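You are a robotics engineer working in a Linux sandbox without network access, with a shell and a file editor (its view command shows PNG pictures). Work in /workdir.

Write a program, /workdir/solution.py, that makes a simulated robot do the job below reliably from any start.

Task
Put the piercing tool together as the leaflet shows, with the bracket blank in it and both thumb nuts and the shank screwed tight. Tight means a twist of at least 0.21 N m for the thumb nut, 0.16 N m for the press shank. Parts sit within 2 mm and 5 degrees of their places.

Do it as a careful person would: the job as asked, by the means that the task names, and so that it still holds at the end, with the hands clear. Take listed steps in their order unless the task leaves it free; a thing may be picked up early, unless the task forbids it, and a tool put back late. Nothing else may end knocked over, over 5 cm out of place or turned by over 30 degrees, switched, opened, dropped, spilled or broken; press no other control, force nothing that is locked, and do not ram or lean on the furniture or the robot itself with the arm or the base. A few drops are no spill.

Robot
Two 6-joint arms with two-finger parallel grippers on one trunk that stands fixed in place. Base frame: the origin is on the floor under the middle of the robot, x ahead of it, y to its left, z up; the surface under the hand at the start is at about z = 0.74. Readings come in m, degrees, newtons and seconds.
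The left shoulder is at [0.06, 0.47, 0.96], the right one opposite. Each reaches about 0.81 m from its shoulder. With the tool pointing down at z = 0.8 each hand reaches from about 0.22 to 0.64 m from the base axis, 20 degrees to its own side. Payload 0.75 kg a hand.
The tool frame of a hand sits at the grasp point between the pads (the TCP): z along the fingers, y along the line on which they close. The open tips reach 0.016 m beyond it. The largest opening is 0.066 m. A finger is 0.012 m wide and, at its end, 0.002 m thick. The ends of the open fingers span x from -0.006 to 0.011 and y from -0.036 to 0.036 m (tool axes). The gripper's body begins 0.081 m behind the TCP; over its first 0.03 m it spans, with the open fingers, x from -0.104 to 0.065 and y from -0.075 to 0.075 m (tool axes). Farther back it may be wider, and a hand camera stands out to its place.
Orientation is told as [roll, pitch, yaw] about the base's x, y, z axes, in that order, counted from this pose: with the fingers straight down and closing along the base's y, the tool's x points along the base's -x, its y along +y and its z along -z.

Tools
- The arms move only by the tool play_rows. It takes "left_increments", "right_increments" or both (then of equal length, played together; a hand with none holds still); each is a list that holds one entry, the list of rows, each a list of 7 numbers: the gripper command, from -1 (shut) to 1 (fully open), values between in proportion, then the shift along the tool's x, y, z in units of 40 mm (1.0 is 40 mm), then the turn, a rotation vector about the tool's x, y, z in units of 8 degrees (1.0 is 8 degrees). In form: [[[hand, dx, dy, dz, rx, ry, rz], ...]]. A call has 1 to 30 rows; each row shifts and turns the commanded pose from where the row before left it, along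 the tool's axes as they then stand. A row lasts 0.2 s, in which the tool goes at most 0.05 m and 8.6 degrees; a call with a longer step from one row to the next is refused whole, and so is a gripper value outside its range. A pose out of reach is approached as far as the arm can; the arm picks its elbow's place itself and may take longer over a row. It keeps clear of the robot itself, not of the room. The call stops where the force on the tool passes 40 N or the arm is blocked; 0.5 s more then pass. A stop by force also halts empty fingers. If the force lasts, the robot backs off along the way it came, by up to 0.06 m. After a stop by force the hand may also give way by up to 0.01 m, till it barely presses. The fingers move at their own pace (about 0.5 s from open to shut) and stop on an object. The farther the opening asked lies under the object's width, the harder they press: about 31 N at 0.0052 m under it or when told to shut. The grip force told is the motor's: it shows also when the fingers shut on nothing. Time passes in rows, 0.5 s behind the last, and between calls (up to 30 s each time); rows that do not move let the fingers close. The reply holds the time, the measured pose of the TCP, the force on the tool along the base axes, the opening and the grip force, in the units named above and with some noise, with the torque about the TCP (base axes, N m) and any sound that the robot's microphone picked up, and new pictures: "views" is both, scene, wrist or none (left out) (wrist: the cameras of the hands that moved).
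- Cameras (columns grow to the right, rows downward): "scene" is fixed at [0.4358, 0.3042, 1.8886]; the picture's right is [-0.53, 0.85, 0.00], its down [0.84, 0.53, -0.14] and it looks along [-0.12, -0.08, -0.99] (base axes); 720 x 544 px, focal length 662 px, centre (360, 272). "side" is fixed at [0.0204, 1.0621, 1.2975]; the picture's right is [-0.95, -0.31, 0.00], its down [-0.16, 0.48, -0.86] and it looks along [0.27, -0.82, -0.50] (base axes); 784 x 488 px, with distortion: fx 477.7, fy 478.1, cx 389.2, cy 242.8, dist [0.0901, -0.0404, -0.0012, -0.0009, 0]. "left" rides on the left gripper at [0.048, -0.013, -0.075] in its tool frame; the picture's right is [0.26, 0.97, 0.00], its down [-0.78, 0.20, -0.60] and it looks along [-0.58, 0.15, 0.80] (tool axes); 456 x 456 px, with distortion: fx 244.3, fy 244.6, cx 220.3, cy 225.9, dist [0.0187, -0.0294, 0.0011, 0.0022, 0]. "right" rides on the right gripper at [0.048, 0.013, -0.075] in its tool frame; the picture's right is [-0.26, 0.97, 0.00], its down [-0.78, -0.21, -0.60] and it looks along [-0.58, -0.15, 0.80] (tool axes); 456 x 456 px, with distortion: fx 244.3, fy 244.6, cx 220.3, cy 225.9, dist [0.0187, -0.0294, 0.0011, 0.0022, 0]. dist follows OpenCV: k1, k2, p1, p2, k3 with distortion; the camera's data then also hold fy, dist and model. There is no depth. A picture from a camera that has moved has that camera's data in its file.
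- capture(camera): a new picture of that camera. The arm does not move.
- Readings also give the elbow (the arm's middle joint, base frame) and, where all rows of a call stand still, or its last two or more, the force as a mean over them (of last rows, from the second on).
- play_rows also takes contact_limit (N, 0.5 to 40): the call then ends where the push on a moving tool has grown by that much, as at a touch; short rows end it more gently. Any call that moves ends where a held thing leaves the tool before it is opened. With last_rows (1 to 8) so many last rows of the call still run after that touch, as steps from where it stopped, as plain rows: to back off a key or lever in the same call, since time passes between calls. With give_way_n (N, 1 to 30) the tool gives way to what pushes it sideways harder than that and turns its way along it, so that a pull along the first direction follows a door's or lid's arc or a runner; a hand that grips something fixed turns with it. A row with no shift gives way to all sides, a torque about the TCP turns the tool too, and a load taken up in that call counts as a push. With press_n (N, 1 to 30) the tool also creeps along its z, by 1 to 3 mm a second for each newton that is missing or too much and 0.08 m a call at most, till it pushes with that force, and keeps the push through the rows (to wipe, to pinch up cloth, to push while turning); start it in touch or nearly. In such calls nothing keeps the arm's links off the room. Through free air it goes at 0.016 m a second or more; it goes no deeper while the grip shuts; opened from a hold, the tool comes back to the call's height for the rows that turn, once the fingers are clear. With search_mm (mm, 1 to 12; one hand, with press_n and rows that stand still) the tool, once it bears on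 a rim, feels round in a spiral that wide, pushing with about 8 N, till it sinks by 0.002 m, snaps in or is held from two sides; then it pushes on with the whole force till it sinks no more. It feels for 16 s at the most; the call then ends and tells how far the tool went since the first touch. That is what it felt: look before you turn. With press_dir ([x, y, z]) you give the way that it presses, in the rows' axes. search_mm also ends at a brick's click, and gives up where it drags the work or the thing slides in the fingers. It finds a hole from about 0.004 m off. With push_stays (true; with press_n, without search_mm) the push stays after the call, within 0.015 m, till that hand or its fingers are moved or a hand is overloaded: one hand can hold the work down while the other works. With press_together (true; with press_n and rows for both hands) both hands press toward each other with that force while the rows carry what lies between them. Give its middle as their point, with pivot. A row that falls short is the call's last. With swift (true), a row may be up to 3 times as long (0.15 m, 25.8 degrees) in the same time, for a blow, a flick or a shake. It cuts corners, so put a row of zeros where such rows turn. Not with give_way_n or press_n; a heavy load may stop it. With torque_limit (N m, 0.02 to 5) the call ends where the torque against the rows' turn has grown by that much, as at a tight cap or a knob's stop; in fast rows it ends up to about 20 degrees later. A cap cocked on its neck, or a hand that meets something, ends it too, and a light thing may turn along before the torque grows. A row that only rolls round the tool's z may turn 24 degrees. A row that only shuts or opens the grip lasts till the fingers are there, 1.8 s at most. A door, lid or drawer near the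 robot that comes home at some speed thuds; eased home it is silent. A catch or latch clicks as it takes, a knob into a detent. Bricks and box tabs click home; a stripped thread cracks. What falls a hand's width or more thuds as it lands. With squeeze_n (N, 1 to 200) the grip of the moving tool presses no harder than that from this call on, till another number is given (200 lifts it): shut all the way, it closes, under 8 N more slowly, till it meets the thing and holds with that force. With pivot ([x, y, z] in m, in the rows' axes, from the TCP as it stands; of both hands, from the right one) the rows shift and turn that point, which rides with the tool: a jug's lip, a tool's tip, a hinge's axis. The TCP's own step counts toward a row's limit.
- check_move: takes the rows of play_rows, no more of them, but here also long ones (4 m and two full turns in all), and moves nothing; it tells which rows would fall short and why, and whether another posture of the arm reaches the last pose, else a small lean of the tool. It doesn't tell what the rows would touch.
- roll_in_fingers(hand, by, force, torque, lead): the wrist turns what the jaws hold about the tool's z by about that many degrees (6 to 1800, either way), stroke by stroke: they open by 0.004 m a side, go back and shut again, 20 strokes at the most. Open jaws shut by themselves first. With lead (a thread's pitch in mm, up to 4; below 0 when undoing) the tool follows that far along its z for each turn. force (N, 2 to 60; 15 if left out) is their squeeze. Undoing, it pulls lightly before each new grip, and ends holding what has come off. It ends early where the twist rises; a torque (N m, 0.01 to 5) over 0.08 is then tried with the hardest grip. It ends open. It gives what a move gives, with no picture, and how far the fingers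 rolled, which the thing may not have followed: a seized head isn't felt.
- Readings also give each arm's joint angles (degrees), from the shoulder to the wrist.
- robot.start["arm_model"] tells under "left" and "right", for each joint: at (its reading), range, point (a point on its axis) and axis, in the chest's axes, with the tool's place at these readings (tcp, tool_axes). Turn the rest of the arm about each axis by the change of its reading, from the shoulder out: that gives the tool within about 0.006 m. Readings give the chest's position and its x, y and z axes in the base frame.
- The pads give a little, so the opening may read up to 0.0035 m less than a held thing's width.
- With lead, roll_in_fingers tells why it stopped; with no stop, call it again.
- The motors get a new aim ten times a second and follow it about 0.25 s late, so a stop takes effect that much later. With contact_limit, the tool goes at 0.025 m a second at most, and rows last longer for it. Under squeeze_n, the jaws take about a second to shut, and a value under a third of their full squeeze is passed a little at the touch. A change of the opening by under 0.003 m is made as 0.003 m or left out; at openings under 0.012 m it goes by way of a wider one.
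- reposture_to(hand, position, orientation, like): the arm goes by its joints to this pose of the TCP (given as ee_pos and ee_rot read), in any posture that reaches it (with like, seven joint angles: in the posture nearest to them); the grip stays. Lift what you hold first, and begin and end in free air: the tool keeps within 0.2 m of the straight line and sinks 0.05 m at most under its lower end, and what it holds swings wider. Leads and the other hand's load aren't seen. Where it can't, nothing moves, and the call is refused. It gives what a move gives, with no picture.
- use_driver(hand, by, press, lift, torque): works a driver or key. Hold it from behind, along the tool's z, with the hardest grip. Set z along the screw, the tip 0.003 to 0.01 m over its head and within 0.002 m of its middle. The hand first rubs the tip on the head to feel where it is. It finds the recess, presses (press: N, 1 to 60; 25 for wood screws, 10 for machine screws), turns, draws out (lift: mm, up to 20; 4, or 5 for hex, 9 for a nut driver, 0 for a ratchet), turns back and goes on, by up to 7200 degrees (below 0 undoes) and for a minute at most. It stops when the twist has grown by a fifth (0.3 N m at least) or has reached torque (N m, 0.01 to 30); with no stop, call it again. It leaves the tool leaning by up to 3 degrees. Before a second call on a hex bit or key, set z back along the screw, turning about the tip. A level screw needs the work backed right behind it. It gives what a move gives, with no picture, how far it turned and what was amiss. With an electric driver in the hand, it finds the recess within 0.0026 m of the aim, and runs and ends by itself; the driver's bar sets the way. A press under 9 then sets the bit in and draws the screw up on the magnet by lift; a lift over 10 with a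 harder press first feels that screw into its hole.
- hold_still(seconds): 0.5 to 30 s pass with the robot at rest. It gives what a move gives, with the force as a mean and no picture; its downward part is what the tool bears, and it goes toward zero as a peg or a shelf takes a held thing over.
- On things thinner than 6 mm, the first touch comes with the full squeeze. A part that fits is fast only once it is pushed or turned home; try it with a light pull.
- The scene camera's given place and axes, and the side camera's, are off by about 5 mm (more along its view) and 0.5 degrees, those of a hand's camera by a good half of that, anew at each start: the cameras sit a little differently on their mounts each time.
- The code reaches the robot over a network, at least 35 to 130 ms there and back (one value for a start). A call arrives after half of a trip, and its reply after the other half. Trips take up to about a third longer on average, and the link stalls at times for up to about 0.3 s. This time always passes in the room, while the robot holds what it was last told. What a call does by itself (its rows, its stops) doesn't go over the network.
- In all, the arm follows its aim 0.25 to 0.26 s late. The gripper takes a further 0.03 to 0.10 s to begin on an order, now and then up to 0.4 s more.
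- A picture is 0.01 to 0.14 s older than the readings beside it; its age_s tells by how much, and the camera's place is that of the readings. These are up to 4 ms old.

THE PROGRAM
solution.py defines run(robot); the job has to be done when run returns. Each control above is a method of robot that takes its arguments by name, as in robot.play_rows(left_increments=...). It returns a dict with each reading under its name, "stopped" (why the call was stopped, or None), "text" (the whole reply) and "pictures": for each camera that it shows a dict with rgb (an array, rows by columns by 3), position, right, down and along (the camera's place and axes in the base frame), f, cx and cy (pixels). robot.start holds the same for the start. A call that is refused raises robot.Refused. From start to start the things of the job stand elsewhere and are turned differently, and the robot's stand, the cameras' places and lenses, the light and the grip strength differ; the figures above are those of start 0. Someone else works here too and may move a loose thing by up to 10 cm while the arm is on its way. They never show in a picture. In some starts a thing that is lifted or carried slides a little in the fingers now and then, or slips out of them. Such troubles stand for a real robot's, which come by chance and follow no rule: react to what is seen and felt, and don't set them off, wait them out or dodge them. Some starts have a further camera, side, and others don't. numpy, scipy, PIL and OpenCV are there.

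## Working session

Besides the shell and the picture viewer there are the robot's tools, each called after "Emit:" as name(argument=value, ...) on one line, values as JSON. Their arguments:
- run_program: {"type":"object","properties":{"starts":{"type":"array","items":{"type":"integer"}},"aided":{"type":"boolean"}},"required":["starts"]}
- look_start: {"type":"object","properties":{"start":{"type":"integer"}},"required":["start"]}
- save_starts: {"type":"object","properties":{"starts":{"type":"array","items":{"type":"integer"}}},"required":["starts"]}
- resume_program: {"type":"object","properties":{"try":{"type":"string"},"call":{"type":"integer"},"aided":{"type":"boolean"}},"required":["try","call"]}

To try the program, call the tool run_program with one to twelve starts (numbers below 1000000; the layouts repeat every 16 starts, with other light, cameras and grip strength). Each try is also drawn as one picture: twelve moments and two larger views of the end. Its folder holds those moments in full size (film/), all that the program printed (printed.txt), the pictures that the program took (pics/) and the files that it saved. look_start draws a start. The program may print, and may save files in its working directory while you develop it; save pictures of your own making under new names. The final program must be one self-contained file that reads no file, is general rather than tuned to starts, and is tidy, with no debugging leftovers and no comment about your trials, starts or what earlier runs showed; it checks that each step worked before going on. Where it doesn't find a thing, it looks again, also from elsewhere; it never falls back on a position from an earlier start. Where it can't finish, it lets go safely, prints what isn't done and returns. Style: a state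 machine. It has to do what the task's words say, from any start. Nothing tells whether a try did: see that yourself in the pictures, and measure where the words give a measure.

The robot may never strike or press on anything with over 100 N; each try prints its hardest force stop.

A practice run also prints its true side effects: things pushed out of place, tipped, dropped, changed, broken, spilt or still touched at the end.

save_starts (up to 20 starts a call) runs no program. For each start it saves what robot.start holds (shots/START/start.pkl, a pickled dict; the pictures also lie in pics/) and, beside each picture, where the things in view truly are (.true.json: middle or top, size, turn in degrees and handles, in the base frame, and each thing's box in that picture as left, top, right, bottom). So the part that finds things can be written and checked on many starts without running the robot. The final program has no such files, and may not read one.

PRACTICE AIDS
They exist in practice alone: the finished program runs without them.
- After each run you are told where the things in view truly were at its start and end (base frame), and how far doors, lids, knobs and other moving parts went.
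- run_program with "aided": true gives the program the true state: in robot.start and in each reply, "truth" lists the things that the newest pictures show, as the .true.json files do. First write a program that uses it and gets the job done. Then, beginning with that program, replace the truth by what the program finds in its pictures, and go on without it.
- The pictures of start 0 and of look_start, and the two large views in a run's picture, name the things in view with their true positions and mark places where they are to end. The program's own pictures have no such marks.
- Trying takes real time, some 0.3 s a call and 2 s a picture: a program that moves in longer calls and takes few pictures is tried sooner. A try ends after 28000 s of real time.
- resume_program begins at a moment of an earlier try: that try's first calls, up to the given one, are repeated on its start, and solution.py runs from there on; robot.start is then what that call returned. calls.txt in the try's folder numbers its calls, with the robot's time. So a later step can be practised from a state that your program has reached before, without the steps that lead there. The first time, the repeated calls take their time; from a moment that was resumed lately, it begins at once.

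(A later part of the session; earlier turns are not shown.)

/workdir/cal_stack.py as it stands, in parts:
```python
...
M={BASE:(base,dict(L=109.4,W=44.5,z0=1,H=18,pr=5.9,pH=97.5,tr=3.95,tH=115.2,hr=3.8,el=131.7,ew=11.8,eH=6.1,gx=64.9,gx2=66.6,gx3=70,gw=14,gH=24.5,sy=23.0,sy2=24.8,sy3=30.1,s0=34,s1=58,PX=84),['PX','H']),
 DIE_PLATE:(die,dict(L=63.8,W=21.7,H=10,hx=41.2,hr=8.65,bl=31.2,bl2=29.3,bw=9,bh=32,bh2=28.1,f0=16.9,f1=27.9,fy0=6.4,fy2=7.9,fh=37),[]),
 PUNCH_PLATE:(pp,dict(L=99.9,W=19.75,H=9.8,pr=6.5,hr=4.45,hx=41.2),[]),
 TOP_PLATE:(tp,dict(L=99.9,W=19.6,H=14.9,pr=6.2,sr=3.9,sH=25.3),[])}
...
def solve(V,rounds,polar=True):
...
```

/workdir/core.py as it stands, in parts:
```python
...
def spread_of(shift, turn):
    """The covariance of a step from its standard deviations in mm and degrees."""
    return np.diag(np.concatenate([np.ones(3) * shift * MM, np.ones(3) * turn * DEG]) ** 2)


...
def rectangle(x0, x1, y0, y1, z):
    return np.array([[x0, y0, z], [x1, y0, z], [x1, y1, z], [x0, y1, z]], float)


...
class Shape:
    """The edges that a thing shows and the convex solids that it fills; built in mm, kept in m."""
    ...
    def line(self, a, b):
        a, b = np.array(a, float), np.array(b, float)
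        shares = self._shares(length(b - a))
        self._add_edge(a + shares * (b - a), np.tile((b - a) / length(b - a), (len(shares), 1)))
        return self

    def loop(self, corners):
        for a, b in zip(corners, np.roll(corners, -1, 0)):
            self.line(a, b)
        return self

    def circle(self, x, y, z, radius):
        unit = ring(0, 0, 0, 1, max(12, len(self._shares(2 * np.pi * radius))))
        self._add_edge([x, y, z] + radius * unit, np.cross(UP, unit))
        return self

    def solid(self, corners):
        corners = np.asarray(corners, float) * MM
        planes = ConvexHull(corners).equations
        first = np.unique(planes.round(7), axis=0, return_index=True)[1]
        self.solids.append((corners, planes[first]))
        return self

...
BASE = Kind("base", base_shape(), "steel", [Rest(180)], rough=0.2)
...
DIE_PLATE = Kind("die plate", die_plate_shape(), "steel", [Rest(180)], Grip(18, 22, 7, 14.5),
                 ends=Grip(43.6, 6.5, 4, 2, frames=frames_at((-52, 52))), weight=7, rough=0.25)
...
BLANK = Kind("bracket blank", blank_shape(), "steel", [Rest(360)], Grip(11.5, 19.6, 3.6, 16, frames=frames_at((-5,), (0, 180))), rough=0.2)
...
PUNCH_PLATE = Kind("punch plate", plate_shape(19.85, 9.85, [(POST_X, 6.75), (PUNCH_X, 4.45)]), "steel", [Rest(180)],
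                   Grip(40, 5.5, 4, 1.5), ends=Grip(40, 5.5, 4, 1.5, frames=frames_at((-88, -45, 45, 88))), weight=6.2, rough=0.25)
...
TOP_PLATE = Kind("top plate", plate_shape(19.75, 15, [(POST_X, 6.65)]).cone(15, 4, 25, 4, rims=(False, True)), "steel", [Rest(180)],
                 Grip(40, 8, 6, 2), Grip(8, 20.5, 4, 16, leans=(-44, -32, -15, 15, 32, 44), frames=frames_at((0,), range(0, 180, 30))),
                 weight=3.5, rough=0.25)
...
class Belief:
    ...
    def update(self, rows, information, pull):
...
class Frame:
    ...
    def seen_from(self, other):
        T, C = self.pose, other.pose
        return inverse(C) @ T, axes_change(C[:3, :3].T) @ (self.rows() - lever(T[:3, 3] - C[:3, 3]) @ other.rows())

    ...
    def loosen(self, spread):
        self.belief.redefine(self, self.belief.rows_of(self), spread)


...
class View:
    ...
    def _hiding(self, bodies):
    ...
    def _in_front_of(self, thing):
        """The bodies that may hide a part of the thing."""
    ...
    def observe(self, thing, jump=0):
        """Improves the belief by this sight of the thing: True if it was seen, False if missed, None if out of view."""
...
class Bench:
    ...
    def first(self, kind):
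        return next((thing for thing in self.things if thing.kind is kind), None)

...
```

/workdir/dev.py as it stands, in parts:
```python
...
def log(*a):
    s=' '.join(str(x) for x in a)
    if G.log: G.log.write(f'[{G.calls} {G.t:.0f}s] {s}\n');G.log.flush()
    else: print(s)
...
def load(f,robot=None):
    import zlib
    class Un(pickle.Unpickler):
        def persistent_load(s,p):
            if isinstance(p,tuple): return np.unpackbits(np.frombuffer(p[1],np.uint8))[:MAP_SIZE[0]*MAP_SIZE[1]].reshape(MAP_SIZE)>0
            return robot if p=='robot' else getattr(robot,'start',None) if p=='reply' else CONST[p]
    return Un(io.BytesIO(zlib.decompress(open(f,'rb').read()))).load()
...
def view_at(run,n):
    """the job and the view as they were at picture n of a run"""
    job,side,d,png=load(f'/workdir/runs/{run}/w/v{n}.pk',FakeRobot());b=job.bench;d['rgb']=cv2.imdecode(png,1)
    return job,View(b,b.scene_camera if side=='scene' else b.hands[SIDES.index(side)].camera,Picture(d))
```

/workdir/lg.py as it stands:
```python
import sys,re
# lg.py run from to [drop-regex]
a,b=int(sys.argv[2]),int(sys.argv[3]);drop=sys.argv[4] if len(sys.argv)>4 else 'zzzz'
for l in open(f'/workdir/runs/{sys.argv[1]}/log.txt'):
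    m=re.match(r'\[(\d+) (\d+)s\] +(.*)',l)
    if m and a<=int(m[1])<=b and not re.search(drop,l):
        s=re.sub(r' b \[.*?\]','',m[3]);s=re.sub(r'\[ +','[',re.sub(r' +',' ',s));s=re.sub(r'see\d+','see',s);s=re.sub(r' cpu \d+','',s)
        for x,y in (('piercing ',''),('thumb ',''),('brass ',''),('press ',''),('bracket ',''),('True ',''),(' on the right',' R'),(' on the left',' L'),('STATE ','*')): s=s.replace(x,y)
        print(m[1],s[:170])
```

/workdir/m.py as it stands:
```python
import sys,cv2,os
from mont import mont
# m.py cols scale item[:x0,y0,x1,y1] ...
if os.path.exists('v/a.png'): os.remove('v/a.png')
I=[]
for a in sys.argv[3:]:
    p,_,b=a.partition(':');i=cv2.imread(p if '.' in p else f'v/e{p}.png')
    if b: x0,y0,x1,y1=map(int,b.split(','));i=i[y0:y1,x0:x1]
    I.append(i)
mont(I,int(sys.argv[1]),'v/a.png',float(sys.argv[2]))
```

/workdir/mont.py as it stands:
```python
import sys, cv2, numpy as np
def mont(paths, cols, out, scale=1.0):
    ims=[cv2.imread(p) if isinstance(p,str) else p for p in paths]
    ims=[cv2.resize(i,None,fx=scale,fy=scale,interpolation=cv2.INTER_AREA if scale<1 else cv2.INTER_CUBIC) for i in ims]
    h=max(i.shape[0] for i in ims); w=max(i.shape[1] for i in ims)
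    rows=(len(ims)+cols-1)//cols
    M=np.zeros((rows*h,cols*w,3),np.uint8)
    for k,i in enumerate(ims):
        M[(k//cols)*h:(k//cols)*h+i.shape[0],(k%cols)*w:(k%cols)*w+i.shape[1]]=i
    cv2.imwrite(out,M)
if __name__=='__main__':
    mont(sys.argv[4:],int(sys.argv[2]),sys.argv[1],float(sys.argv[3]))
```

View /workdir/v/a.png

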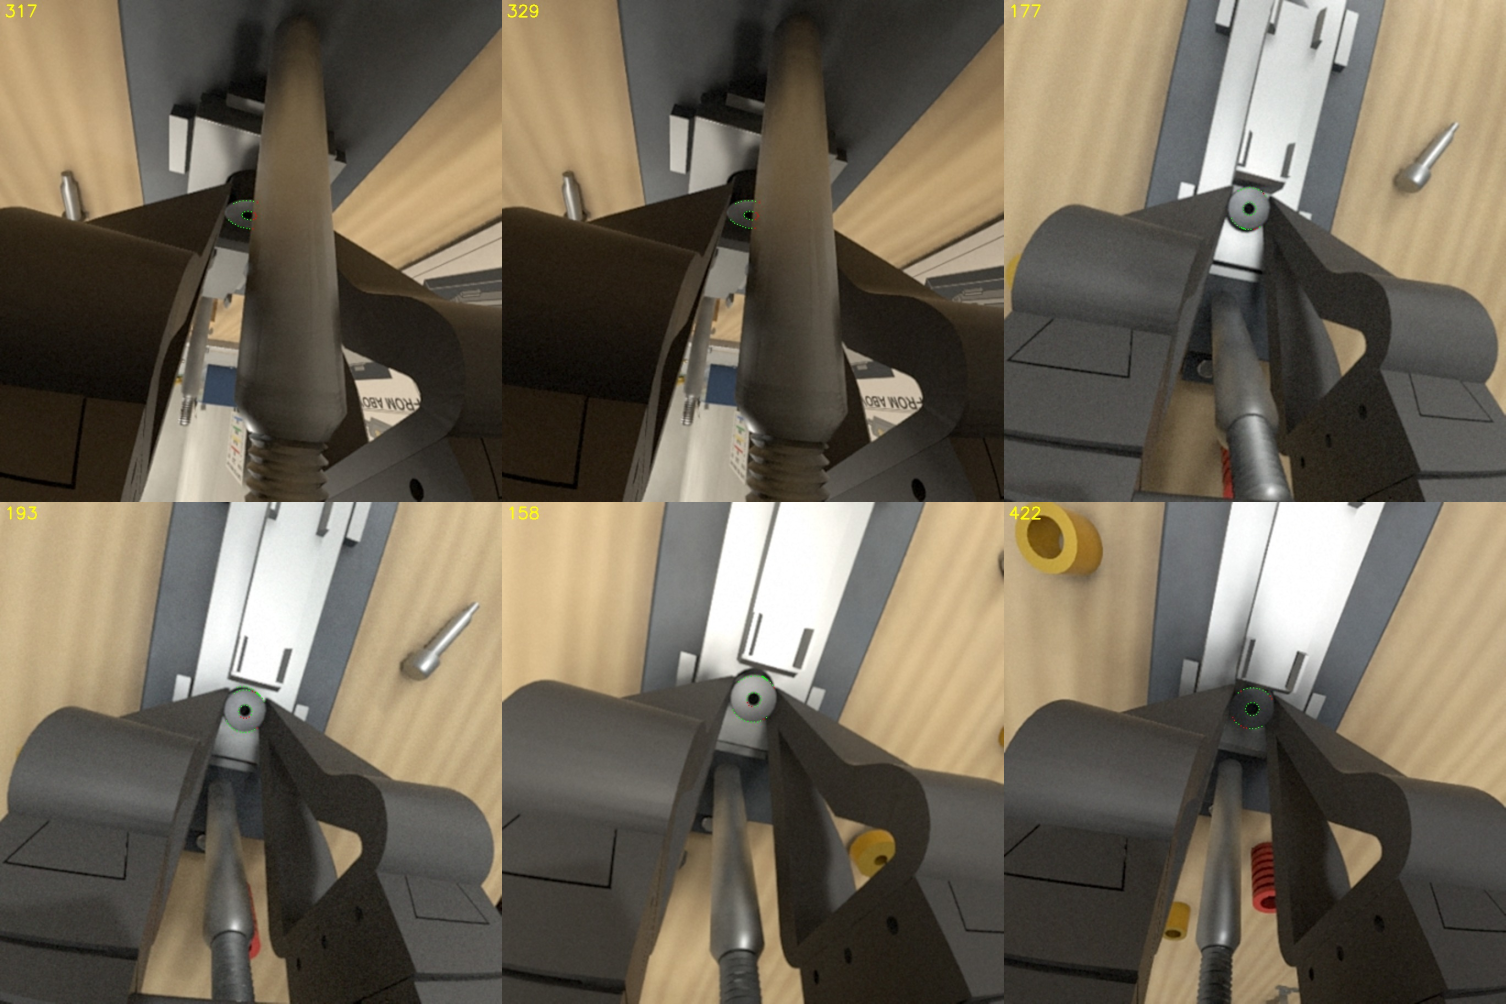

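```bash
cd /workdir && python lg.py 024_start7 350 420 'survey|move|see (base|die pl)' | head -50; for s in 11 13 14 5 6 8 9; do echo == $s; grep -n "see.* bracket blank" runs/024_start$s/log.txt | tail -4 | cut -c1-140; grep "DONE bracket" runs/024_start$s/log.txt; done
```

```text
351 *check die bush L
353 see base 0.85 n1332 d0.6 [-0.4 0.1 0.2 -0. 0.1 -0. ]
353 see die plate 0.66 n2257 d0.8 [0.1 -0.1 0.1 -0.1 0. 0. ]
353 see die bush 0.88 n96 d1.0 [0.7 0.1 -1. 0.3 1.4 0. ]
353 DONE die bush L tries 1 misses 0 strokes 0 [0.4 -0.2 0. ] tilt 0.2
353 *choose blank
355 plan blank(473,625,-69) left lean -3 cost 1.3 stop None
355 *pick blank
356 grip l 66.0 -> 66.0 0.0 
358 see blank 0.88 n748 d2.6 [-1.5 0. 2.3 -0.1 -0.1 0.3]
359 grip l 20.5 -> 20.2 0.1 
364 see blank 0.86 n930 d1.0 [-0. -0.1 0.8 -0. 0. -0. ]
366 grip l 0.0 -> 10.2 31.8 
366 *lift blank
368 see blank 0.84 n739 d0.5 [-0.1 -0.2 -0.5 0.4 -0. 0.3]
368 *bring blank
369 *line_up blank
370 see base 0.82 n923 d0.3 [-0.1 0.2 0.1 -0. -0. 0. ]
370 see die plate 0.51 n1281 d1.5 [-0. -0.1 -0.4 -0. 0.1 -0.1]
370 see blank 0.57 n739 d1.3 [-0.1 0.2 0.2 -0.7 0.3 0. ]
374 see base 0.96 n988 d0.9 [0. -0.1 0.2 0.1 -0.1 -0.1]
374 see die plate 0.56 n1631 d2.5 [-0. -0.8 -0.2 0.1 -0.2 0. ]
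374 see blank 0.59 n732 d0.5 [-0. -0.1 -0. 0.2 -0.2 -0.1]
379 *insert blank
383 see blank 0.68 n738 d0.7 [0. -0.2 -0.1 0.3 -0. 0. ]
383 *push_home blank
387 *release blank
388 grip l 23.0 -> 23.2 0.0 
390 *check blank
392 see base 0.89 n2648 d0.6 [-0.3 -0. -0.1 0. 0.1 0. ]
392 see die plate 0.57 n2013 d1.3 [0.1 0.4 0.1 -0.1 0. 0. ]
392 see blank 0.84 n687 d1.1 JUMP [0.1 -0.7 2. 0.3 0.3 0.1]
394 see base 0.85 n2172 d1.2 [-0.2 0.1 0.7 0.2 -0.1 -0. ]
394 see die plate 0.63 n2013 d2.2 [-0. -0. 0.1 -0.2 0.1 -0. ]
394 see blank 0.76 n713 d0.5 [0.9 0.4 0.1 -0.3 -0.5 -0.3]
397 see base 0.87 n1356 d0.5 [0.2 0.2 0.4 0. -0. 0. ]
397 see die plate 0.69 n1227 d1.2 [0.1 0.4 0.1 -0.1 -0. 0.1]
397 see blank 0.78 n632 d0.1 [0.1 -0.4 -0.3 0. 0. -0. ]
397 *choose blank
399 plan blank(488,157,-90) left lean -3 cost 3.5 stop None
399 *pick blank
400 grip l 66.0 -> 66.0 0.0 
402 see base 0.91 n1727 d0.6 [0.1 0. -0.2 -0.1 -0.1 0. ]
402 see blank False 0.46 n740 d2.6 [0.1 -0.6 0.7 0.2 0. 0.1]
402 *choose blank
404 *search blank
407 see base 0.92 n349 d1.3 [1.1 -1.2 -0.3 -0.3 -0.1 -0.2]
407 *choose blank
410 *search blank
416 see base 0.84 n104 d0.7 [0.8 0.1 -1. -0.1 -0.1 -0.1]
== 11
384:[280 514s]    see280 bracket blank True 0.70 n608 d0.2 [ 0.1 -0.8  0.  -0.   0.3 -0.1]
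393:[286 532s]    see286 bracket blank False 0.45 n736 d0.4 [ 0.1  0.2 -0.1 -0.   0.   0. ]
516:[389 881s]    see389 bracket blank False 0.29 n687 d2.3 [-6.1  6.3  0.7  0.1 -0.2 -6.3]
525:[395 900s]    see395 bracket blank False 0.25 n734 d1.6 [ 1.8 -5.4  0.1 -0.   0.2  4.8]
== 13
777:[557 1002s]    see557 bracket blank False 0.26 n656 d1.1 [-0.5 -5.6 -0.2 -0.  -0.  -1. ]
786:[562 1018s]    see562 bracket blank False 0.23 n732 d1.2 [ 0.6 -3.9  0.7 -0.  -0.1 -0.6]
796:[567 1033s]    see567 bracket blank False 0.22 n698 d1.1 [-1.7 -5.   0.3 -0.  -0.  -0.4]
806:[572 1049s]    see572 bracket blank False 0.25 n654 d1.2 [-1.3 -5.6 -0.2 -0.   0.1 -0.9]
== 14
344:[261 448s]    see261 bracket blank True 0.87 n693 d1.3 JUMP [-0.1  1.   2.1  0.2  0.3  0.1]
348:[263 454s]    see263 bracket blank True 0.79 n684 d0.5 [ 0.7  0.7  0.3 -0.1 -0.4 -0.1]
352:[265 458s]    see265 bracket blank True 0.87 n622 d0.2 [ 0.2 -0.1 -0.9 -0.8 -0.1 -0.1]
361:[272 478s]    see272 bracket blank False 0.48 n714 d1.3 [ 0.2 -0.7  0.4  0.1  0.   0.2]
== 5
1080:[752 992s]    see752 bracket blank True 0.61 n727 d0.3 [-0.   0.1  0.  -0.2 -0.1 -0.1]
1091:[759 1002s]    see759 bracket blank True 0.88 n708 d1.5 JUMP [-1.2  1.1  1.8  0.4  0.3  0.5]
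1095:[761 1009s]    see761 bracket blank True 0.78 n704 d0.4 [ 0.6  0.5  0.  -0.6 -0.3 -0.3]
1099:[764 1020s]    see764 bracket blank True 0.79 n605 d0.1 [ 0.1 -0.2 -0.4  0.1 -0.1 -0.1]
[764 1020s] DONE bracket blank tries 1 misses 0 strokes 0 [-0.7  0.8  0. ] tilt 0.2
== 6
776:[535 793s]    see535 bracket blank True 0.82 n730 d0.5 [-0.1 -0.  -0.  -0.4 -0.  -0.1]
782:[538 802s]    see538 bracket blank True 0.81 n743 d2.8 JUMP [-0.4 -0.5  2.6  1.3 -1.8  0.6]
793:[548 812s]    see548 bracket blank True 0.80 n738 d0.4 [-0.1 -0.  -0.4 -0.1 -0.1  0.1]
805:[556 823s]    see556 bracket blank True 0.79 n701 d0.9 JUMP [0.2 0.5 1.6 0.2 0.3 0.3]
[556 823s] DONE bracket blank tries 2 misses 0 strokes 0 [0.2 0.5 0. ] tilt 0.1
== 8
741:[527 788s]    see527 bracket blank True 0.70 n735 d0.5 [-0.1 -0.1 -0.3  0.2  0.1  0.1]
752:[534 798s]    see534 bracket blank True 0.84 n692 d1.2 JUMP [-0.1  0.8  1.9  0.2  0.3  0.3]
756:[536 805s]    see536 bracket blank True 0.80 n717 d0.5 [ 0.9  0.2  0.  -0.3 -0.5 -0.1]
760:[539 816s]    see539 bracket blank True 0.71 n614 d0.2 [ 0.  -0.6 -0.5 -0.   0.1 -0. ]
[539 816s] DONE bracket blank tries 1 misses 0 strokes 0 [ 0.2  0.4 -0. ] tilt 0.0
== 9
552:[388 586s]    see388 bracket blank True 0.88 n627 d0.3 [ 0.1  0.   0.2 -0.1 -0.3  0.1]
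564:[396 597s]    see396 bracket blank True 0.86 n703 d1.1 JUMP [-0.2 -0.8  1.9  0.2  0.1  0.1]
568:[398 604s]    see398 bracket blank True 0.81 n724 d0.4 [ 0.8  0.2  0.  -0.2 -0.3 -0.2]
572:[401 614s]    see401 bracket blank True 0.72 n631 d0.1 [-0.  -0.3 -0.3  0.2  0.1 -0.1]
[401 614s] DONE bracket blank tries 1 misses 0 strokes 0 [ 0.4 -0.9  0. ] tilt 0.1
```

```bash
cd /workdir && cat src/s35_fit.py src/s60_bench.py
```

```text
# ------------------------------------------------------------------ fitting a shape's edges to a picture

class Outline:
    """The edges that a shape at the pose T (camera's frame) should show, with their motion in the picture."""

    def __init__(self, picture, shape, T, hidden):
        self.picture, self.shape = picture, shape
        eye = inverse(T)[:3, 3]
        points, tangents = shape.edges(eye)
        seen = carry(T, points)
        keep = np.nonzero((seen[:, 2] > 15 * MM) & picture.covers(picture.project(seen), 4))[0]
        keep = keep[~shape.hides(points[keep], eye)]
        keep = keep[~hidden(seen[keep])]
        self.points, self.tangents = points[keep], tangents[keep]
        self.move_to(T)
        self.in_view = self.spans.sum() >= 20

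    def move_to(self, T):
        self.pose = T
        seen = carry(T, self.points)
        self.pixels = self.picture.project(seen)
        slopes = np.stack([self.picture.project(seen + 1e-5 * axis) - self.pixels for axis in np.eye(3)], 2) / 1e-5
        run = np.einsum("nij,nj->ni", slopes, self.tangents @ T[:3, :3].T) * self.shape.spacing * MM
        self.spans = np.linalg.norm(run, axis=1) + 1e-9
        self.normals = run[:, ::-1] * [-1, 1] / self.spans[:, None]
        self.motion = np.concatenate([slopes, np.cross((seen - T[:3, 3])[:, None], slopes)], 2)
        self.across = np.einsum("ni,nij->nj", self.normals, self.motion)

    def likely_steps(self, root, count):
        """The best distinct steps of a grid over the spread root @ root.T, and whether that grid was coarse."""
        picks = np.searchsorted(np.cumsum(self.spans), (np.arange(110) + 0.5) / 110 * self.spans.sum())
        _, sizes, ways = np.linalg.svd(self.across[picks] @ root / np.sqrt(len(picks)), full_matrices=False)
        stride = 0.9
        while np.prod(2 * np.floor(3.2 * sizes / stride) + 1) > 40000:
            stride *= 1.1
        reach = np.floor(3.2 * sizes / stride)
        grid = np.stack(np.meshgrid(*[np.arange(-n, n + 1) for n in reach]), -1).reshape(-1, 6)
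        steps = grid * stride / np.maximum(sizes, 1e-9)
        inside = (steps ** 2).sum(1) < 3.6 ** 2
        grid, steps = grid[inside], steps[inside] @ ways
        shifts = (steps.astype(np.float32) @ (self.motion[picks] @ root).reshape(-1, 6).T.astype(np.float32))
        spots = (shifts + (self.pixels[picks].ravel() + 0.5).astype(np.float32)).astype(np.int32)
        turn = np.round(np.arctan2(self.normals[picks, 1], self.normals[picks, 0]) / (np.pi / 8)).astype(int) % 8
        merit = self.picture.ridges(self.shape.shading)[
            turn, spots[:, 1::2].clip(0, self.picture.height - 1), spots[:, ::2].clip(0, self.picture.width - 1)].mean(1)
        merit -= 0.005 * (steps ** 2).sum(1)
        best = []
        while len(best) < count and merit.max() > max(0.05, 0.75 * (best[0][0] if best else 0)):
            k = merit.argmax()
            best.append((merit[k], steps[k]))
            merit[((grid - grid[k]) ** 2).sum(1) * stride ** 2 < 4] = -1
        return [step for _, step in best] or [np.zeros(6)], stride > 1.3

    def settle(self, expected, root, reaches):
        """Moves the pose onto the picture's edges; sets share, the part of the outline that was found."""
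        for reach in reaches:
            offsets, sure = self.picture.nearest_edges(self.pixels, self.normals, reach, self.shape.shading)
            weights = sure * np.minimum(self.spans / 4, 1) / 0.35 ** 2 / (1 + (offsets / (0.4 * reach)) ** 2) ** 2
            self.information = self.across.T @ (self.across * weights[:, None])
            self.pull = self.across.T @ (weights * offsets) + self.information @ between(expected, self.pose)
            self.deviation = np.linalg.solve(np.eye(6) + root.T @ self.information @ root, root.T @ self.pull)
            self.found = sure * np.exp(-0.5 * (offsets / 0.8) ** 2)
            self.move_to(nudged(expected, root @ self.deviation))
        self.share = float(self.found @ self.spans / self.spans.sum())
        self.merit = self.share - 0.004 * self.deviation @ self.deviation
        return self


def fit_outline(picture, shape, expected, spread, hidden):
    """The outline that fits best near the expected pose, or None where too little of it is in view."""
    values, vectors = np.linalg.eigh(spread)
    root = vectors * np.sqrt(np.maximum(values, 0))

    def settled(T, reaches):
        outline = Outline(picture, shape, T, hidden)
        return outline.settle(expected, root, reaches) if outline.in_view else None

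    centre, best = Outline(picture, shape, expected, hidden), None
    for scale in (1.0, 0.3):
        if not centre.in_view:
            break
        steps, coarse = centre.likely_steps(scale * root, 4)
        rivals = [settled(nudged(centre.pose, scale * root @ step), (3, 2, 2, 1.5)) for step in steps] + [best]
        centre = best = max(filter(None, rivals), key=lambda outline: outline.merit, default=None)
        if best is None or not coarse:
            break
    return best and settled(best.pose, (2, 1.5, 1.5))


# ------------------------------------------------------------------ what is on the table

WALL = Shape(500).box(0, 100, -1500, 1500, 0, 1500)
WORK_AREA = ((MAP_POINTS[..., 0] > 0.19) & (MAP_POINTS[..., 0] < 0.74) & (MAP_POINTS[..., 1] > -0.44)
             & (MAP_POINTS[..., 1] < 0.72))


class Thing(Frame):
    def __init__(self, room, kind, rest, place, shift, turn):
        super().__init__(room, np.eye(4), np.zeros((6, 6)))
        self.kind = kind
        self.lay(room, rest, place, shift, turn)

    def lay(self, room, rest, place, shift, turn):
        """It rests on the table, within about shift (mm) and turn (degrees) of the place."""
        T = rest.at(*place)
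        spread = spread_of(np.array([shift, shift, 0.15]), np.array([0.05, 0.05, turn if rest.period else 0]))
        self.put(room, T, carried_spread(lever(T[:3, 3] - [*place[:2], TABLE]), spread))
        self.rest, self.examined = rest, False

    @property
    def place(self):
        return self.rest.place_of(self.pose)

    @property
    def middle(self):
        return carry(self.pose, self.kind.shape.middle)

    def doubt(self, other):
        """The standard deviation of its position relative to another frame."""
        return np.sqrt(np.trace(carried_spread(self.seen_from(other)[1][:3], self.belief.spread)))


class View:
    """A picture with the camera that took it; it holds as long as that camera stays where it is."""

    def __init__(self, bench, camera, picture):
        self.bench, self.belief, self.camera, self.picture = bench, bench.belief, camera, picture
        self.hand = camera.parent if isinstance(camera.parent, Hand) else None
        self.fingers = [(finger_shape(self.hand.opening), self.hand.pose, 1.5 * MM)] if self.hand else []

    def _hiding(self, bodies):
        def hidden(points):
            found = np.zeros(len(points), bool)
            for shape, T, margin in bodies:
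                change = inverse(T) @ camera
                ahead = np.nonzero(~found)[0]
                found[ahead] = shape.hides(carry(change, points[ahead]), change[:3, 3], margin)
            return found

        camera = self.camera.pose
        return hidden

    def _in_front_of(self, thing):
        """The bodies that may hide a part of the thing."""
        eye, bodies = self.camera.pose[:3, 3], self.fingers + self.bench.robot_bodies(self.hand)
        ray = thing.middle - eye
        for other in self.bench.things:
            way = other.middle - eye
            apart = length(way - ray * np.clip(way @ ray / (ray @ ray), 0, 1))
            if other is not thing and apart < other.kind.shape.radius + thing.kind.shape.radius:
                bodies.append((other.kind.shape, other.pose, -0.7 * MM))
        return bodies

    def fit(self, thing, jump=0, stand_in_for=None):
        """The thing's outline, sought as far away as it is in doubt or may have jumped (in its parent's axes)."""
        expected, rows = thing.seen_from(self.camera)
        turned = axes_change(self.camera.pose[:3, :3].T @ thing.parent.pose[:3, :3])
        spread = carried_spread(rows, self.belief.spread) + thing.kind.roughness
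        wide = spread + carried_spread(turned, jump + np.zeros((6, 6)))
        outline = fit_outline(self.picture, thing.kind.shape, expected, wide, self._hiding(self._in_front_of(stand_in_for or thing)))
        if outline:
            outline.jumped = self._evidence(outline, wide) - self._evidence(outline, spread) > 4
        return outline

    @staticmethod
    def _evidence(outline, spread):
        mix = np.eye(6) + spread @ outline.information
        return 0.5 * (outline.pull @ np.linalg.solve(mix, spread @ outline.pull) - np.linalg.slogdet(mix)[1])

    def _accept(self, frame, outline, roughness):
        blur = np.linalg.inv(np.eye(6) + outline.information @ roughness)
        self.belief.update(frame.seen_from(self.camera)[1], blur @ outline.information, blur @ outline.pull)

    def observe(self, thing, jump=0):
        """Improves the belief by this sight of the thing: True if it was seen, False if missed, None if out of view."""
        outline = self.fit(thing, jump)
        if outline is None:
            return None
        if outline.share < thing.kind.least_share:
            return False
        if outline.jumped:
            thing.loosen(jump)
        self._accept(thing, outline, thing.kind.roughness)
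        return True

    def observe_fingers(self):
        """Learns how the camera sits on the hand."""
        fingers, roughness = Frame(self.hand, np.eye(4), np.zeros((6, 6))), spread_of(0.15, 0.1)
        expected, rows = fingers.seen_from(self.camera)
        outline = fit_outline(self.picture, self.fingers[0][0], expected,
                              carried_spread(rows, self.belief.spread) + roughness, self._hiding([]))
        if outline and outline.share > 0.5:
            self._accept(fingers, outline, roughness)
        self.belief.remove(fingers)


class Bench:
    """All that the program knows: the hands, the things and the bare parts of the table."""

    def __init__(self, robot):
        self.robot, self.belief = robot, Belief()
        self.room = Room(self.belief)
        self.hands = [Hand(robot, side, self.belief) for side in SIDES]
        self.scene_camera = Frame(self.room, Picture(robot.start["pictures"]["scene"]).told_pose, spread_of(6, 0.5))
        self.things = []
        self.top = np.zeros(MAP_SIZE, bool)
        self.unseen = WORK_AREA.copy()
        self.strange = np.zeros(MAP_SIZE, bool)

    def first(self, kind):
        return next((thing for thing in self.things if thing.kind is kind), None)

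    def fitted(self, kind):
        base = self.first(BASE)
        return base if kind is BASE else next(thing for thing in self.things if thing.kind is kind and thing.parent is base)

    def seat_of(self, step):
        base = self.first(BASE)
        host = next((thing for thing in self.things if thing.kind is step.host and thing.parent is base), None)
        return host.pose @ step.seat if host else base.pose @ step.place

    def loose(self):
        return [thing for thing in self.things if thing.parent is self.room and thing.kind not in (BASE, LEAFLET)]

    def forget(self, thing):
        self.things.remove(thing)
        self.belief.remove(thing)

    def robot_bodies(self, but=None):
        return [(TRUNK, np.eye(4), 8 * MM)] + [(arm_shape(hand.side, hand.true_joints), np.eye(4), 8 * MM)
                                               for hand in self.hands if hand is not but]

    def obstacles(self, but=None, steps=()):
        """What a hand has to keep clear of, now or when those steps are done too."""
        far_edge = MAP_POINTS[self.top][:, 0].max(initial=0.66)
        bodies = [(TRUNK, np.eye(4), 6 * MM), (WALL, pose(p=(far_edge, 0, 0)), 0.0)]
        bodies += [(step.kind.shape, self.first(BASE).pose @ step.place, 0.0) for step in steps]
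        for thing in self.things:
            if thing is not but and not isinstance(thing.parent, Hand):
                margin = 10 * MM if thing.kind is LEAFLET else 2 * MM if thing in self.loose() else 0.0
                bodies.append((thing.kind.shape, thing.pose, margin))
        return Obstacles(bodies)

    def note_touch(self, thing, host, gap):
        """The held thing is felt to rest on the host, though it was believed to be gap over it."""
        information = np.array([[1 / (0.5 * MM) ** 2]])
        self.belief.update(thing.seen_from(host)[1][2:3], information, -gap * information[0])

    def look(self, hand):
        return View(self, hand.camera, hand.capture())

    def look_from_above(self):
        return View(self, self.scene_camera, Picture(self.robot.capture(camera="scene")["pictures"]["scene"]))

    def survey(self, view):
        """Forgets the loose things that are seen to be gone and notes what else the view shows on the table."""
        loose = self.loose()
        screens = self.robot_bodies(view.hand) + [(shape, T, 12 * MM) for shape, T, _ in view.fingers]
        screens += [(thing.kind.shape, thing.pose, 14 * MM if thing.kind is LEAFLET else 4 * MM)
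                    for thing in self.things if thing not in loose]
        table = TableView(view.picture, view.camera.pose, screens)
        free = table.known.copy()
        for thing in loose:
            shape, reach = thing.kind.shape, 4 * MM + 2 * thing.doubt(view.camera)
            if table.shows(shape, thing.pose) and table.bare(shape, thing.pose, reach):
                self.forget(thing)
            else:
                free &= ~table.silhouette(shape, thing.pose, reach)
        once = [kind for kind in (BASE, LEAFLET) if self.first(kind)]
        for find in table.search([kind for kind in KINDS if kind not in once], free):
            self._note(find, table)
            free &= ~table.silhouette(find.kind.shape, find.pose, 8 * MM)
        self.top |= table.top
        self.unseen &= ~table.in_sight
        self.strange = np.where(table.known, free & (table.matter > 0.5), self.strange)

    def _note(self, find, table):
        kind, (x, y, yaw) = find.kind, find.place
        if kind in TWINS:
            kind = TOP_PLATE if table.lightness(kind.shape, find.pose) > 0.18 else PUNCH_PLATE
        if kind is BASE:
            yaw = wrapped(yaw + 90 * DEG, np.pi) - 90 * DEG
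        shift = 12 if kind in (BASE, LEAFLET) else 3.5
        turn = np.clip(2.5 * MM / kind.shape.radius / DEG, 2, 7)
        self.things.append(Thing(self.room, kind, kind.rests[find.kind.rests.index(find.rest)], (x, y, yaw), shift, turn))

    def examine(self, view, thing):
        """Tells a loose thing from its twin and its two ends apart; returns whether it was seen where expected."""
        x, y, yaw = thing.place
        guesses = [(thing.kind, thing.rest, yaw)]
        if thing.rest.period > np.pi:
            guesses.append((thing.kind, thing.rest, yaw + np.pi))
        if thing.kind in TWINS:
            guesses.append((TWINS[thing.kind], TWINS[thing.kind].rests[0], yaw))
        if len(guesses) > 1 and not thing.examined:
            merits = []
            for kind, rest, turned in guesses:
                rival = Thing(self.room, kind, rest, (x, y, turned), 4, 5)
                outline = view.fit(rival, stand_in_for=thing)
                merits.append(outline.merit if outline else -1)
                self.belief.remove(rival)
            if np.argmax(merits) > 0:
                thing.kind, rest, yaw = guesses[np.argmax(merits)]
                thing.lay(self.room, rest, (x, y, yaw), 4, 5)
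        thing.examined = bool(view.observe(thing, spread_of(np.array([4, 4, 0]), np.array([0, 0, 4 * (thing.rest.period > 0)]))))
        return thing.examined
```

```bash
cd /workdir && python - <<'E'
import json,glob
d=json.load(open(glob.glob('shots/3/pics/*scene.true.json')[0]))
T=d['things'] if isinstance(d,dict) else d
for t in T:
    if t['name'] in('bracket blank','die plate','die bush'): print(t)
E
ls runs/024_start7; cat cal_stack.py; python m.py 3 0.55 runs/024_start7/w/o392.jpg runs/024_start7/w/o394.jpg runs/024_start7/w/o397.jpg
```

```text
{'name': 'die plate', 'centre': [0.301, 0.131, 0.759], 'size': [0.128, 0.044, 0.038], 'yaw': -122.0, 'tilt': 0, 'foot_top_z': [0.74, 0.777], 'box': [287, 285, 350, 366]}
{'name': 'bracket blank', 'centre': [0.371, 0.57, 0.75], 'size': [0.106, 0.033, 0.02], 'yaw': 103.0, 'tilt': 0, 'foot_top_z': [0.74, 0.76], 'box': [76, 158, 141, 189]}
{'name': 'die bush', 'centre': [0.548, 0.343, 0.747], 'size': [0.016, 0.016, 0.014], 'yaw': -177.0, 'tilt': 0, 'foot_top_z': [0.74, 0.754], 'box': [269, 135, 279, 146]}
{'name': 'die bush', 'centre': [0.326, 0.265, 0.747], 'size': [0.016, 0.016, 0.014], 'yaw': -112.0, 'tilt': 0, 'foot_top_z': [0.74, 0.754], 'box': [248, 270, 259, 280]}
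calls.txt
film
film.png
log.txt
pics
printed.txt
rec.pkl
solution.py
w
"""joint calibration of the base and what is seated on it, from the views of runs"""
from dev import *
import re
def base(L,W,z0,H,pr,pH,tr,tH,hr,el,ew,eH,gx,gx2,gx3,gw,gH,sy,sy2,sy3,s0,s1,PX):
    s=Shape(3).box(-L,L,-W,W,z0,H)
    for e in (1,-1):
        x=e*PX
        s.cone(H,pr,pH,pr,x,rims=(False,False)).cone(pH,pr,pH+3.2,tr,x,rims=(False,False))
        s.cone(pH+3.2,tr,tH-2,tr,x,rims=(False,False)).cone(tH-2,tr,tH,tr-1,x,rims=(False,True))
        s.circle(e*PUNCH_X,0,H,hr)
        s.box(e*L,e*el,-ew,ew,z0,eH).cone(eH,4.3,8.9,4.3,e*122,rims=(False,True))
        s.prism(rectangle(e*gx,e*gx3,-gw,gw,H),rectangle(e*gx2,e*gx3,-gw,gw,gH))
        for k in (1,-1): s.prism(rectangle(e*s0,e*s1,k*sy,k*sy3,H),rectangle(e*s0,e*s1,k*sy2,k*sy3,gH))
    return s
def die(L,W,H,hx,hr,bl,bl2,bw,bh,bh2,f0,f1,fy0,fy2,fh):
    s=Shape(2);s.box(-L,L,-W,W,0,H).box(-bl,bl,-bw,bw,H,bh2).prism(rectangle(-bl,bl,-bw,bw,bh2),rectangle(-bl2,bl2,-bw,bw,bh))
    for g in (1,-1):
        s.circle(g*hx,0,H,hr)
        for k in (1,-1): s.prism(rectangle(g*f0,g*f1,k*fy0,k*bw,bh),rectangle(g*f0,g*f1,k*fy2,k*bw,fh))
    return s
def pp(L,W,H,pr,hr,hx):
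    s=Shape(3).box(-L,L,-W,W,0,H)
    for g in (1,-1): s.circle(g*84,0,H,pr).circle(g*hx,0,H,hr)
    return s
def tp(L,W,H,pr,sr,sH):
    s=Shape(3).box(-L,L,-W,W,0,H)
    for g in (1,-1): s.circle(g*84,0,H,pr)
    return s.cone(H,sr,sH,sr,rims=(False,True))
M={BASE:(base,dict(L=109.4,W=44.5,z0=1,H=18,pr=5.9,pH=97.5,tr=3.95,tH=115.2,hr=3.8,el=131.7,ew=11.8,eH=6.1,gx=64.9,gx2=66.6,gx3=70,gw=14,gH=24.5,sy=23.0,sy2=24.8,sy3=30.1,s0=34,s1=58,PX=84),['PX','H']),
 DIE_PLATE:(die,dict(L=63.8,W=21.7,H=10,hx=41.2,hr=8.65,bl=31.2,bl2=29.3,bw=9,bh=32,bh2=28.1,f0=16.9,f1=27.9,fy0=6.4,fy2=7.9,fh=37),[]),
 PUNCH_PLATE:(pp,dict(L=99.9,W=19.75,H=9.8,pr=6.5,hr=4.45,hx=41.2),[]),
 TOP_PLATE:(tp,dict(L=99.9,W=19.6,H=14.9,pr=6.2,sr=3.9,sH=25.3),[])}
def gather(runs,per):
    V=[]
    for run in runs:
        L=open(f'runs/{run}/log.txt').read()
        for pat in ('die plate','punch plate','top plate'):
            done=re.search(r'\[(\d+) \d+s\] DONE '+pat,L)
            if not done: continue
            ids=[int(i) for i,n in re.findall(r'see(\d+) '+pat+r' True \S+ n(\d+)',L) if int(i)>=int(done[1]) and int(n)>500]
            eyes=[];k=0
            for i in ids:
                job,v=view_at(run,i);c=v.camera.pose[:3,3]
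                if any(length(c-e)<.03 for e in eyes): continue
                eyes.append(c);b=job.bench.first(BASE)
                th=[t for t in job.bench.things if t.kind in M and (t is b or t.parent is b)]
                v.run=run;v.th=th;v.T=b.seen_from(v.camera)[0];v.hid=[v._hiding(v._in_front_of(t)) for t in th];v.loc=[np.eye(4) if t is b else t.local.copy() for t in th];v.n=i
                v.picture.rgb=None;V.append(v);k+=1
                if k>=per: break
    return V
def solve(V,rounds,polar=True):
    off={}
    for v in V:
        for t,l in zip(v.th,v.loc):
            if t.kind is not BASE: off.setdefault((v.run,t.kind),l)
    names=[(k,p) for k in M for p in M[k][1] if p not in M[k][2]]+[(k,'dz') for k in M if k is not BASE]+[(None,'polar')]
    dz={k:0. for k in M};pol=0.;keys=list(off);nP=len(names)+3*len(keys);start={n:M[n[0]][1][n[1]] for n in names if n[0] and n[1]!='dz'}
    for reach in rounds:
        S={k:M[k][0](**M[k][1]) for k in M};D={(k,p):M[k][0](**{**M[k][1],p:M[k][1][p]+1e-4}) for k,p in names if k and p!='dz'}
        H=np.zeros((nP,nP));g=np.zeros(nP);back=[];ss=sw=0
        for v in V:
            A=[];B=[];r=[];w=[];P=v.picture
            for t,hid in zip(v.th,v.hid):
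                k=t.kind;loc=np.eye(4) if k is BASE else raised(off[v.run,k],dz[k]*MM);T=v.T@loc;eye=inverse(T)[:3,3]
                pts,tan=S[k].edges(eye);seen=carry(T,pts)
                keep=np.nonzero((seen[:,2]>.015)&P.covers(P.project(seen),4))[0];keep=keep[~S[k].hides(pts[keep],eye)];keep=keep[~hid(seen[keep])]
                if len(keep)<5: continue
                o=Outline.__new__(Outline);o.picture=P;o.shape=S[k];o.points=pts[keep];o.tangents=tan[keep];o.move_to(T)
                d,sure=P.nearest_edges(o.pixels,o.normals,reach,1.)
                q=o.pixels+d[:,None]*o.normals;a,b=(P.sample(P.tones,(q+s*2*o.normals)[:,None])[:,0,0]+8 for s in(1,-1));con=(a-b)/(a+b)
                d=d-pol*con;n3=o.across[:,:3];J=np.zeros((len(keep),nP))
                for j,(kk,p) in enumerate(names):
                    if kk is k and p=='dz': J[:,j]=n3@v.T[:3,2]*MM
                    elif kk is k: J[:,j]=(n3*((D[k,p].edges(eye)[0][keep]-pts[keep])@T[:3,:3].T)).sum(1)/1e-4
                    elif kk is None and polar: J[:,j]=con
                if k is not BASE:
                    j=len(names)+3*keys.index((v.run,k));J[:,j:j+2]=n3@v.T[:3,:2]*MM;J[:,j+2]=o.across[:,3:]@v.T[:3,2]*DEG
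                A.append(np.hstack([n3,np.cross(seen[keep]-v.T[:3,3],n3)]));B.append(J);r.append(d);w.append(sure*np.minimum(o.spans/4,1)/.35**2/(1+(d/(.4*reach))**2)**2)
            A,B,r,w=np.vstack(A),np.vstack(B),np.concatenate(r),np.concatenate(w);ss+=w@r**2;sw+=w.sum()
            Hc=np.linalg.inv(A.T@(A*w[:,None])+np.linalg.inv(spread_of(3,2)));X=A.T@(B*w[:,None]);gc=A.T@(w*r)
            H+=B.T@(B*w[:,None])-X.T@Hc@X;g+=B.T@(w*r)-X.T@Hc@gc;back.append((Hc,X,gc))
        H+=np.eye(nP)*4
        for j,n in enumerate(names):
            if n in start: g[j]-=4*(M[n[0]][1][n[1]]-start[n])
        x=np.linalg.solve(H,g);sd=np.sqrt(np.diag(np.linalg.inv(H)))
        for v,(Hc,X,gc) in zip(V,back): v.T=nudged(v.T,Hc@(gc-X@x))
        for j,(k,p) in enumerate(names):
            if k is None: pol+=x[j]
            elif p=='dz': dz[k]+=x[j]
            else: M[k][1][p]+=x[j]
        for i,key in enumerate(keys):
            a,b,c=x[len(names)+3*i:][:3];off[key]=nudged(off[key],np.array([a*MM,b*MM,0,0,0,c*DEG]))
    print('rms %.3f w %.0f polar %.2f'%(np.sqrt(ss/sw),sw,pol))
    for k in M: print(k.name,'dz %.2f'%dz[k],' '.join(f'{p}={x:.2f}'+('?'*int(sd[names.index((k,p))]>.1) if (k,p) in names else '') for p,x in M[k][1].items()))
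    for k in list(M)[1:]: print(k.name,[tuple((off[q][:3,3]*1e3).round(1).tolist()) for q in keys if q[1] is k])
if __name__=='__main__':
    V=gather([f'023_start{s}' for s in (0,1,3,4,5,6,7,8)],6);print(len(V))
    solve(V,(2,2,2,1.5,1.5,1.5,1.5,1.5),False);solve(V,(1.5,)*8)
```

View /workdir/v/a.png

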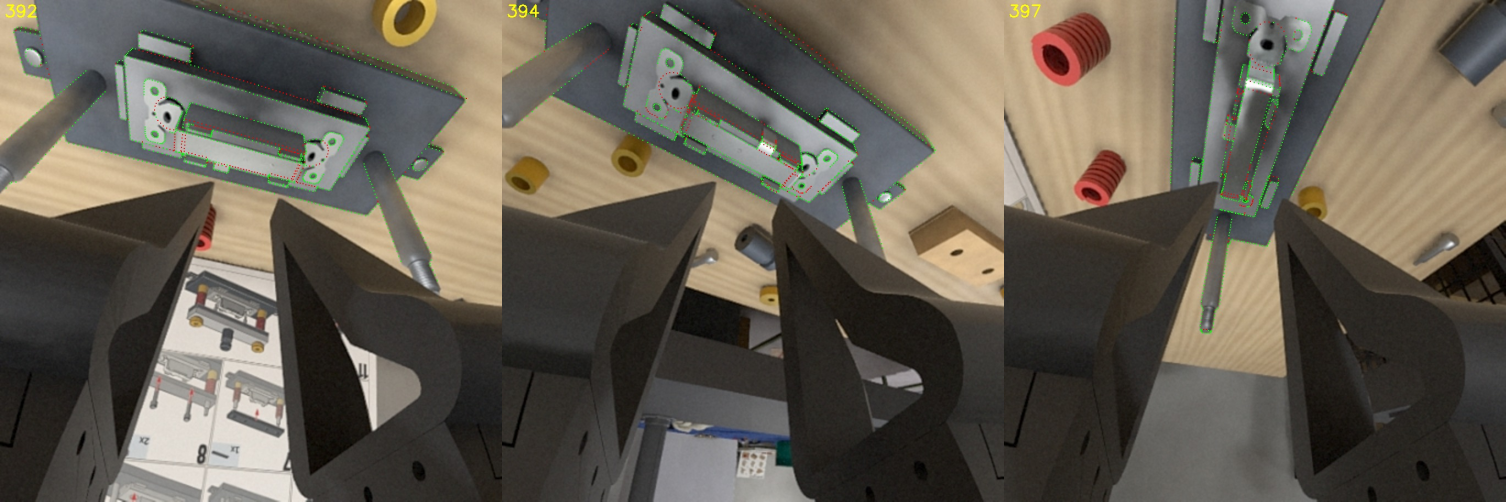

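```bash
cd /workdir && cat > cal_blank.py <<'E'
from dev import *
import cal_stack as C,re
def blank(sl,sw,sh,t0,t1,ty,tz,lx,fh,e0,e1,ew,nw,hx,hy,hr):
    def sheet(corners, thickness):
        shape.solid(np.vstack([corners, np.array(corners) - thickness]))
    shape = Shape(1.5)
    strip, tab = rectangle(-sl, sl, -sw, sw, sh), rectangle(t0, t1, sw, ty, sh)
    sheet(strip, [0, 0, 0.8]);sheet(tab, [0, 0, 0.8])
    sheet([(x, ty, z) for x in (t0, t1) for z in (tz, sh)], [0, 0.8, 0])
    n=Shape.line
    shape.loop(strip).line(tab[2], tab[3])
    for x in (t0, t1):
        shape.line((x, sw, sh), (x, ty, sh)).line((x, ty, sh), (x, ty, tz))
    for end in (1, -1):
        sheet([(end * (lx-.2), y, z) for y in (-sw, sw) for z in (0, sh)], [end * 0.8, 0, 0])
        sheet(rectangle(end * 33, end * 44, -7.5, 7.5, fh), [0, 0, 0.8])
        sheet(rectangle(end * 42.5, end * 52, -16, 16, fh), [0, 0, 0.8])
        for side in (1, -1):
            ear = np.array([(e1, 8), (e1, ew-2), (e1-2, ew), (e0+2, ew), (e0, ew-2), (e0, 9)]) * [end, side]
            for a, b in zip(ear, ear[1:]):
                shape.line((*a, fh), (*b, fh))
            shape.line((end * sl, side * sw, sh), (end * lx, side * sw, fh))
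            shape.line((end * 35, side * nw, fh), (end * 40, side * nw, fh))
            shape.circle(end * hx, side * hy, fh, hr)
    return shape
C.M[BASE][1].update(L=109.75,W=44.85,z0=1.3,H=17.5,pr=6,pH=97.9,tH=115.7,el=131.6,eH=6.45,gx2=66.35,gH=24.75,sy2=24.35,sy3=30)
C.M[DIE_PLATE][1].update(L=63.75,H=12.2,hr=8.6,bl=31.3,bl2=29.35,bh=33.15,bh2=30.2,f0=17,f1=28,fy0=6.35,fy2=8,fh=37.95)
for k in(PUNCH_PLATE,TOP_PLATE): del C.M[k]
C.M[BASE][2][:]=list(C.M[BASE][1])
C.M[BLANK]=(blank,dict(sl=32.7,sw=5.76,sh=20,t0=3.8,t1=11.8,ty=10.6,tz=11,lx=33.1,fh=.8,e0=42,e1=52.7,ew=16.45,nw=7.7,hx=47.45,hy=11.5,hr=1.83),[])
V=[]
for s in (5,6,7,8,9,11,13,14):
    run=f'024_start{s}';L=open(f'runs/{run}/log.txt').read()
    seg=L[L.rindex('STATE check bracket blank') if s==6 else L.index('STATE check bracket blank'):];seg=seg[:seg.index('STATE choose')]
    for i in re.findall(r'see(\d+) bracket blank True',seg):
        job,v=view_at(run,int(i));b=job.bench.first(BASE);v.observe(b)
        th=[t for t in job.bench.things if t.kind in C.M and (t is b or t.parent is b)]
        for t in th[1:]: t.loosen(spread_of(np.array([.5,.5,0]),np.array([0,0,.5])))
        v.run=run;v.th=th;v.T=b.seen_from(v.camera)[0];v.hid=[v._hiding(v._in_front_of(t)) for t in th];v.loc=[np.eye(4) if t is b else t.local.copy() for t in th]
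        for t,l in zip(th,v.loc):
            if t.kind is BLANK: l[2,3]=.0335
        v.picture.rgb=None;V.append(v)
print(len(V),[ (l[:3,3]*1e3).round(1) for l in V[0].loc])
C.solve(V,(3,3,2,2,2,1.5,1.5,1.5,1.5,1.5),False)
E
python cal_blank.py
```

```text
   see0 base True 0.90 n2584 d1.2 [-0.6  0.  -0.8  0.   0.2  0. ]
   see0 base True 0.88 n2139 d0.9 [-0.   0.2  0.4  0.2 -0.1 -0. ]
   see0 base True 0.88 n1229 d0.6 [ 0.  -0.   0.2  0.1 -0.1 -0. ]
   see0 base True 0.87 n2635 d1.3 [-0.3  0.1  0.1 -0.2  0.2 -0. ]
   see0 base True 0.89 n2648 d0.6 [-0.3 -0.  -0.1  0.   0.1  0. ]
   see0 base True 0.85 n2172 d1.2 [-0.2  0.1  0.7  0.2 -0.1 -0. ]
   see0 base True 0.87 n1356 d0.5 [ 0.2  0.2  0.4  0.  -0.   0. ]
   see0 base True 0.85 n2702 d0.9 [-0.1 -0.  -0.  -0.1  0.2  0. ]
   see0 base True 0.81 n2744 d0.5 [-0.1 -0.1  0.1  0.1 -0.   0. ]
   see0 base True 0.92 n1196 d0.7 [ 0.5  0.2  0.4  0.  -0.1  0. ]
   see0 base True 0.86 n2738 d0.9 [-0.  -0.  -0.5 -0.   0.1  0. ]
   see0 base True 0.81 n2777 d1.1 [-0.3 -0.2  0.8  0.1 -0.  -0. ]
   see0 base True 0.83 n1369 d0.4 [-0.1  0.  -0.1  0.1 -0.   0. ]
   see0 base True 0.83 n2556 d0.3 [-0.1  0.3  0.   0.   0.   0. ]
   see0 base True 0.84 n2059 d1.3 [-0.1  0.3  0.5  0.1 -0.2 -0. ]
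   see0 base True 0.83 n1286 d0.5 [ 0.   0.3  0.   0.  -0.1  0. ]
   see0 base True 0.87 n2665 d0.6 [ 0.1 -0.3  0.2 -0.1  0.  -0. ]
   see0 base True 0.85 n2682 d0.9 [-0.4  0.2  0.   0.1 -0.1 -0.1]
   see0 base True 0.90 n1211 d0.8 [-0.7 -0.1 -0.1 -0.   0.2 -0.1]
   see0 base True 0.86 n2674 d0.3 [-0.1 -0.1 -0.2 -0.   0.  -0. ]
   see0 base True 0.88 n1146 d0.8 [-0.2 -0.4  0.4  0.1  0.1 -0. ]
   see0 base True 0.84 n1355 d0.6 [-0.2 -0.2 -0.2  0.   0.1 -0. ]
22 [array([0., 0., 0.]), array([ 0.4,  0.7, 17.9]), array([ 0.5,  0.6, 33.5])]
rms 0.213 w 119393 polar 0.00
base dz 0.00 L=109.75 W=44.85 z0=1.30 H=17.50 pr=6.00 pH=97.90 tr=3.95 tH=115.70 hr=3.80 el=131.60 ew=11.80 eH=6.45 gx=64.90 gx2=66.35 gx3=70.00 gw=14.00 gH=24.75 sy=23.00 sy2=24.35 sy3=30.00 s0=34.00 s1=58.00 PX=84.00
die plate dz 0.07 L=63.66 W=21.77 H=12.24 hx=41.02 hr=8.57 bl=31.40 bl2=29.32 bw=9.03 bh=33.05 bh2=33.00 f0=16.95 f1=28.01 fy0=6.50 fy2=7.87 fh=38.05
bracket blank dz -0.29 sl=32.99 sw=5.69 sh=20.03? t0=3.93 t1=12.04 ty=10.28 tz=11.00? lx=33.85 fh=0.77? e0=42.43 e1=52.92 ew=16.46 nw=7.68 hx=47.79 hy=11.61 hr=1.93
die plate [(-0.3, 0.6, 17.9), (-0.5, 0.0, 17.8), (-0.6, 0.6, 17.9), (-0.6, 0.1, 18.1), (0.6, 0.2, 18.1), (0.3, 0.6, 18.0), (0.2, 0.3, 17.9), (-0.5, 0.4, 18.0)]
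bracket blank [(-1.0, -0.1, 33.5), (-1.2, 0.3, 33.5), (0.3, 1.1, 33.5), (-1.4, 0.3, 33.5), (1.3, 0.6, 33.5), (-0.4, 0.2, 33.5), (1.0, 0.8, 33.5), (-0.9, 1.0, 33.5)]
```

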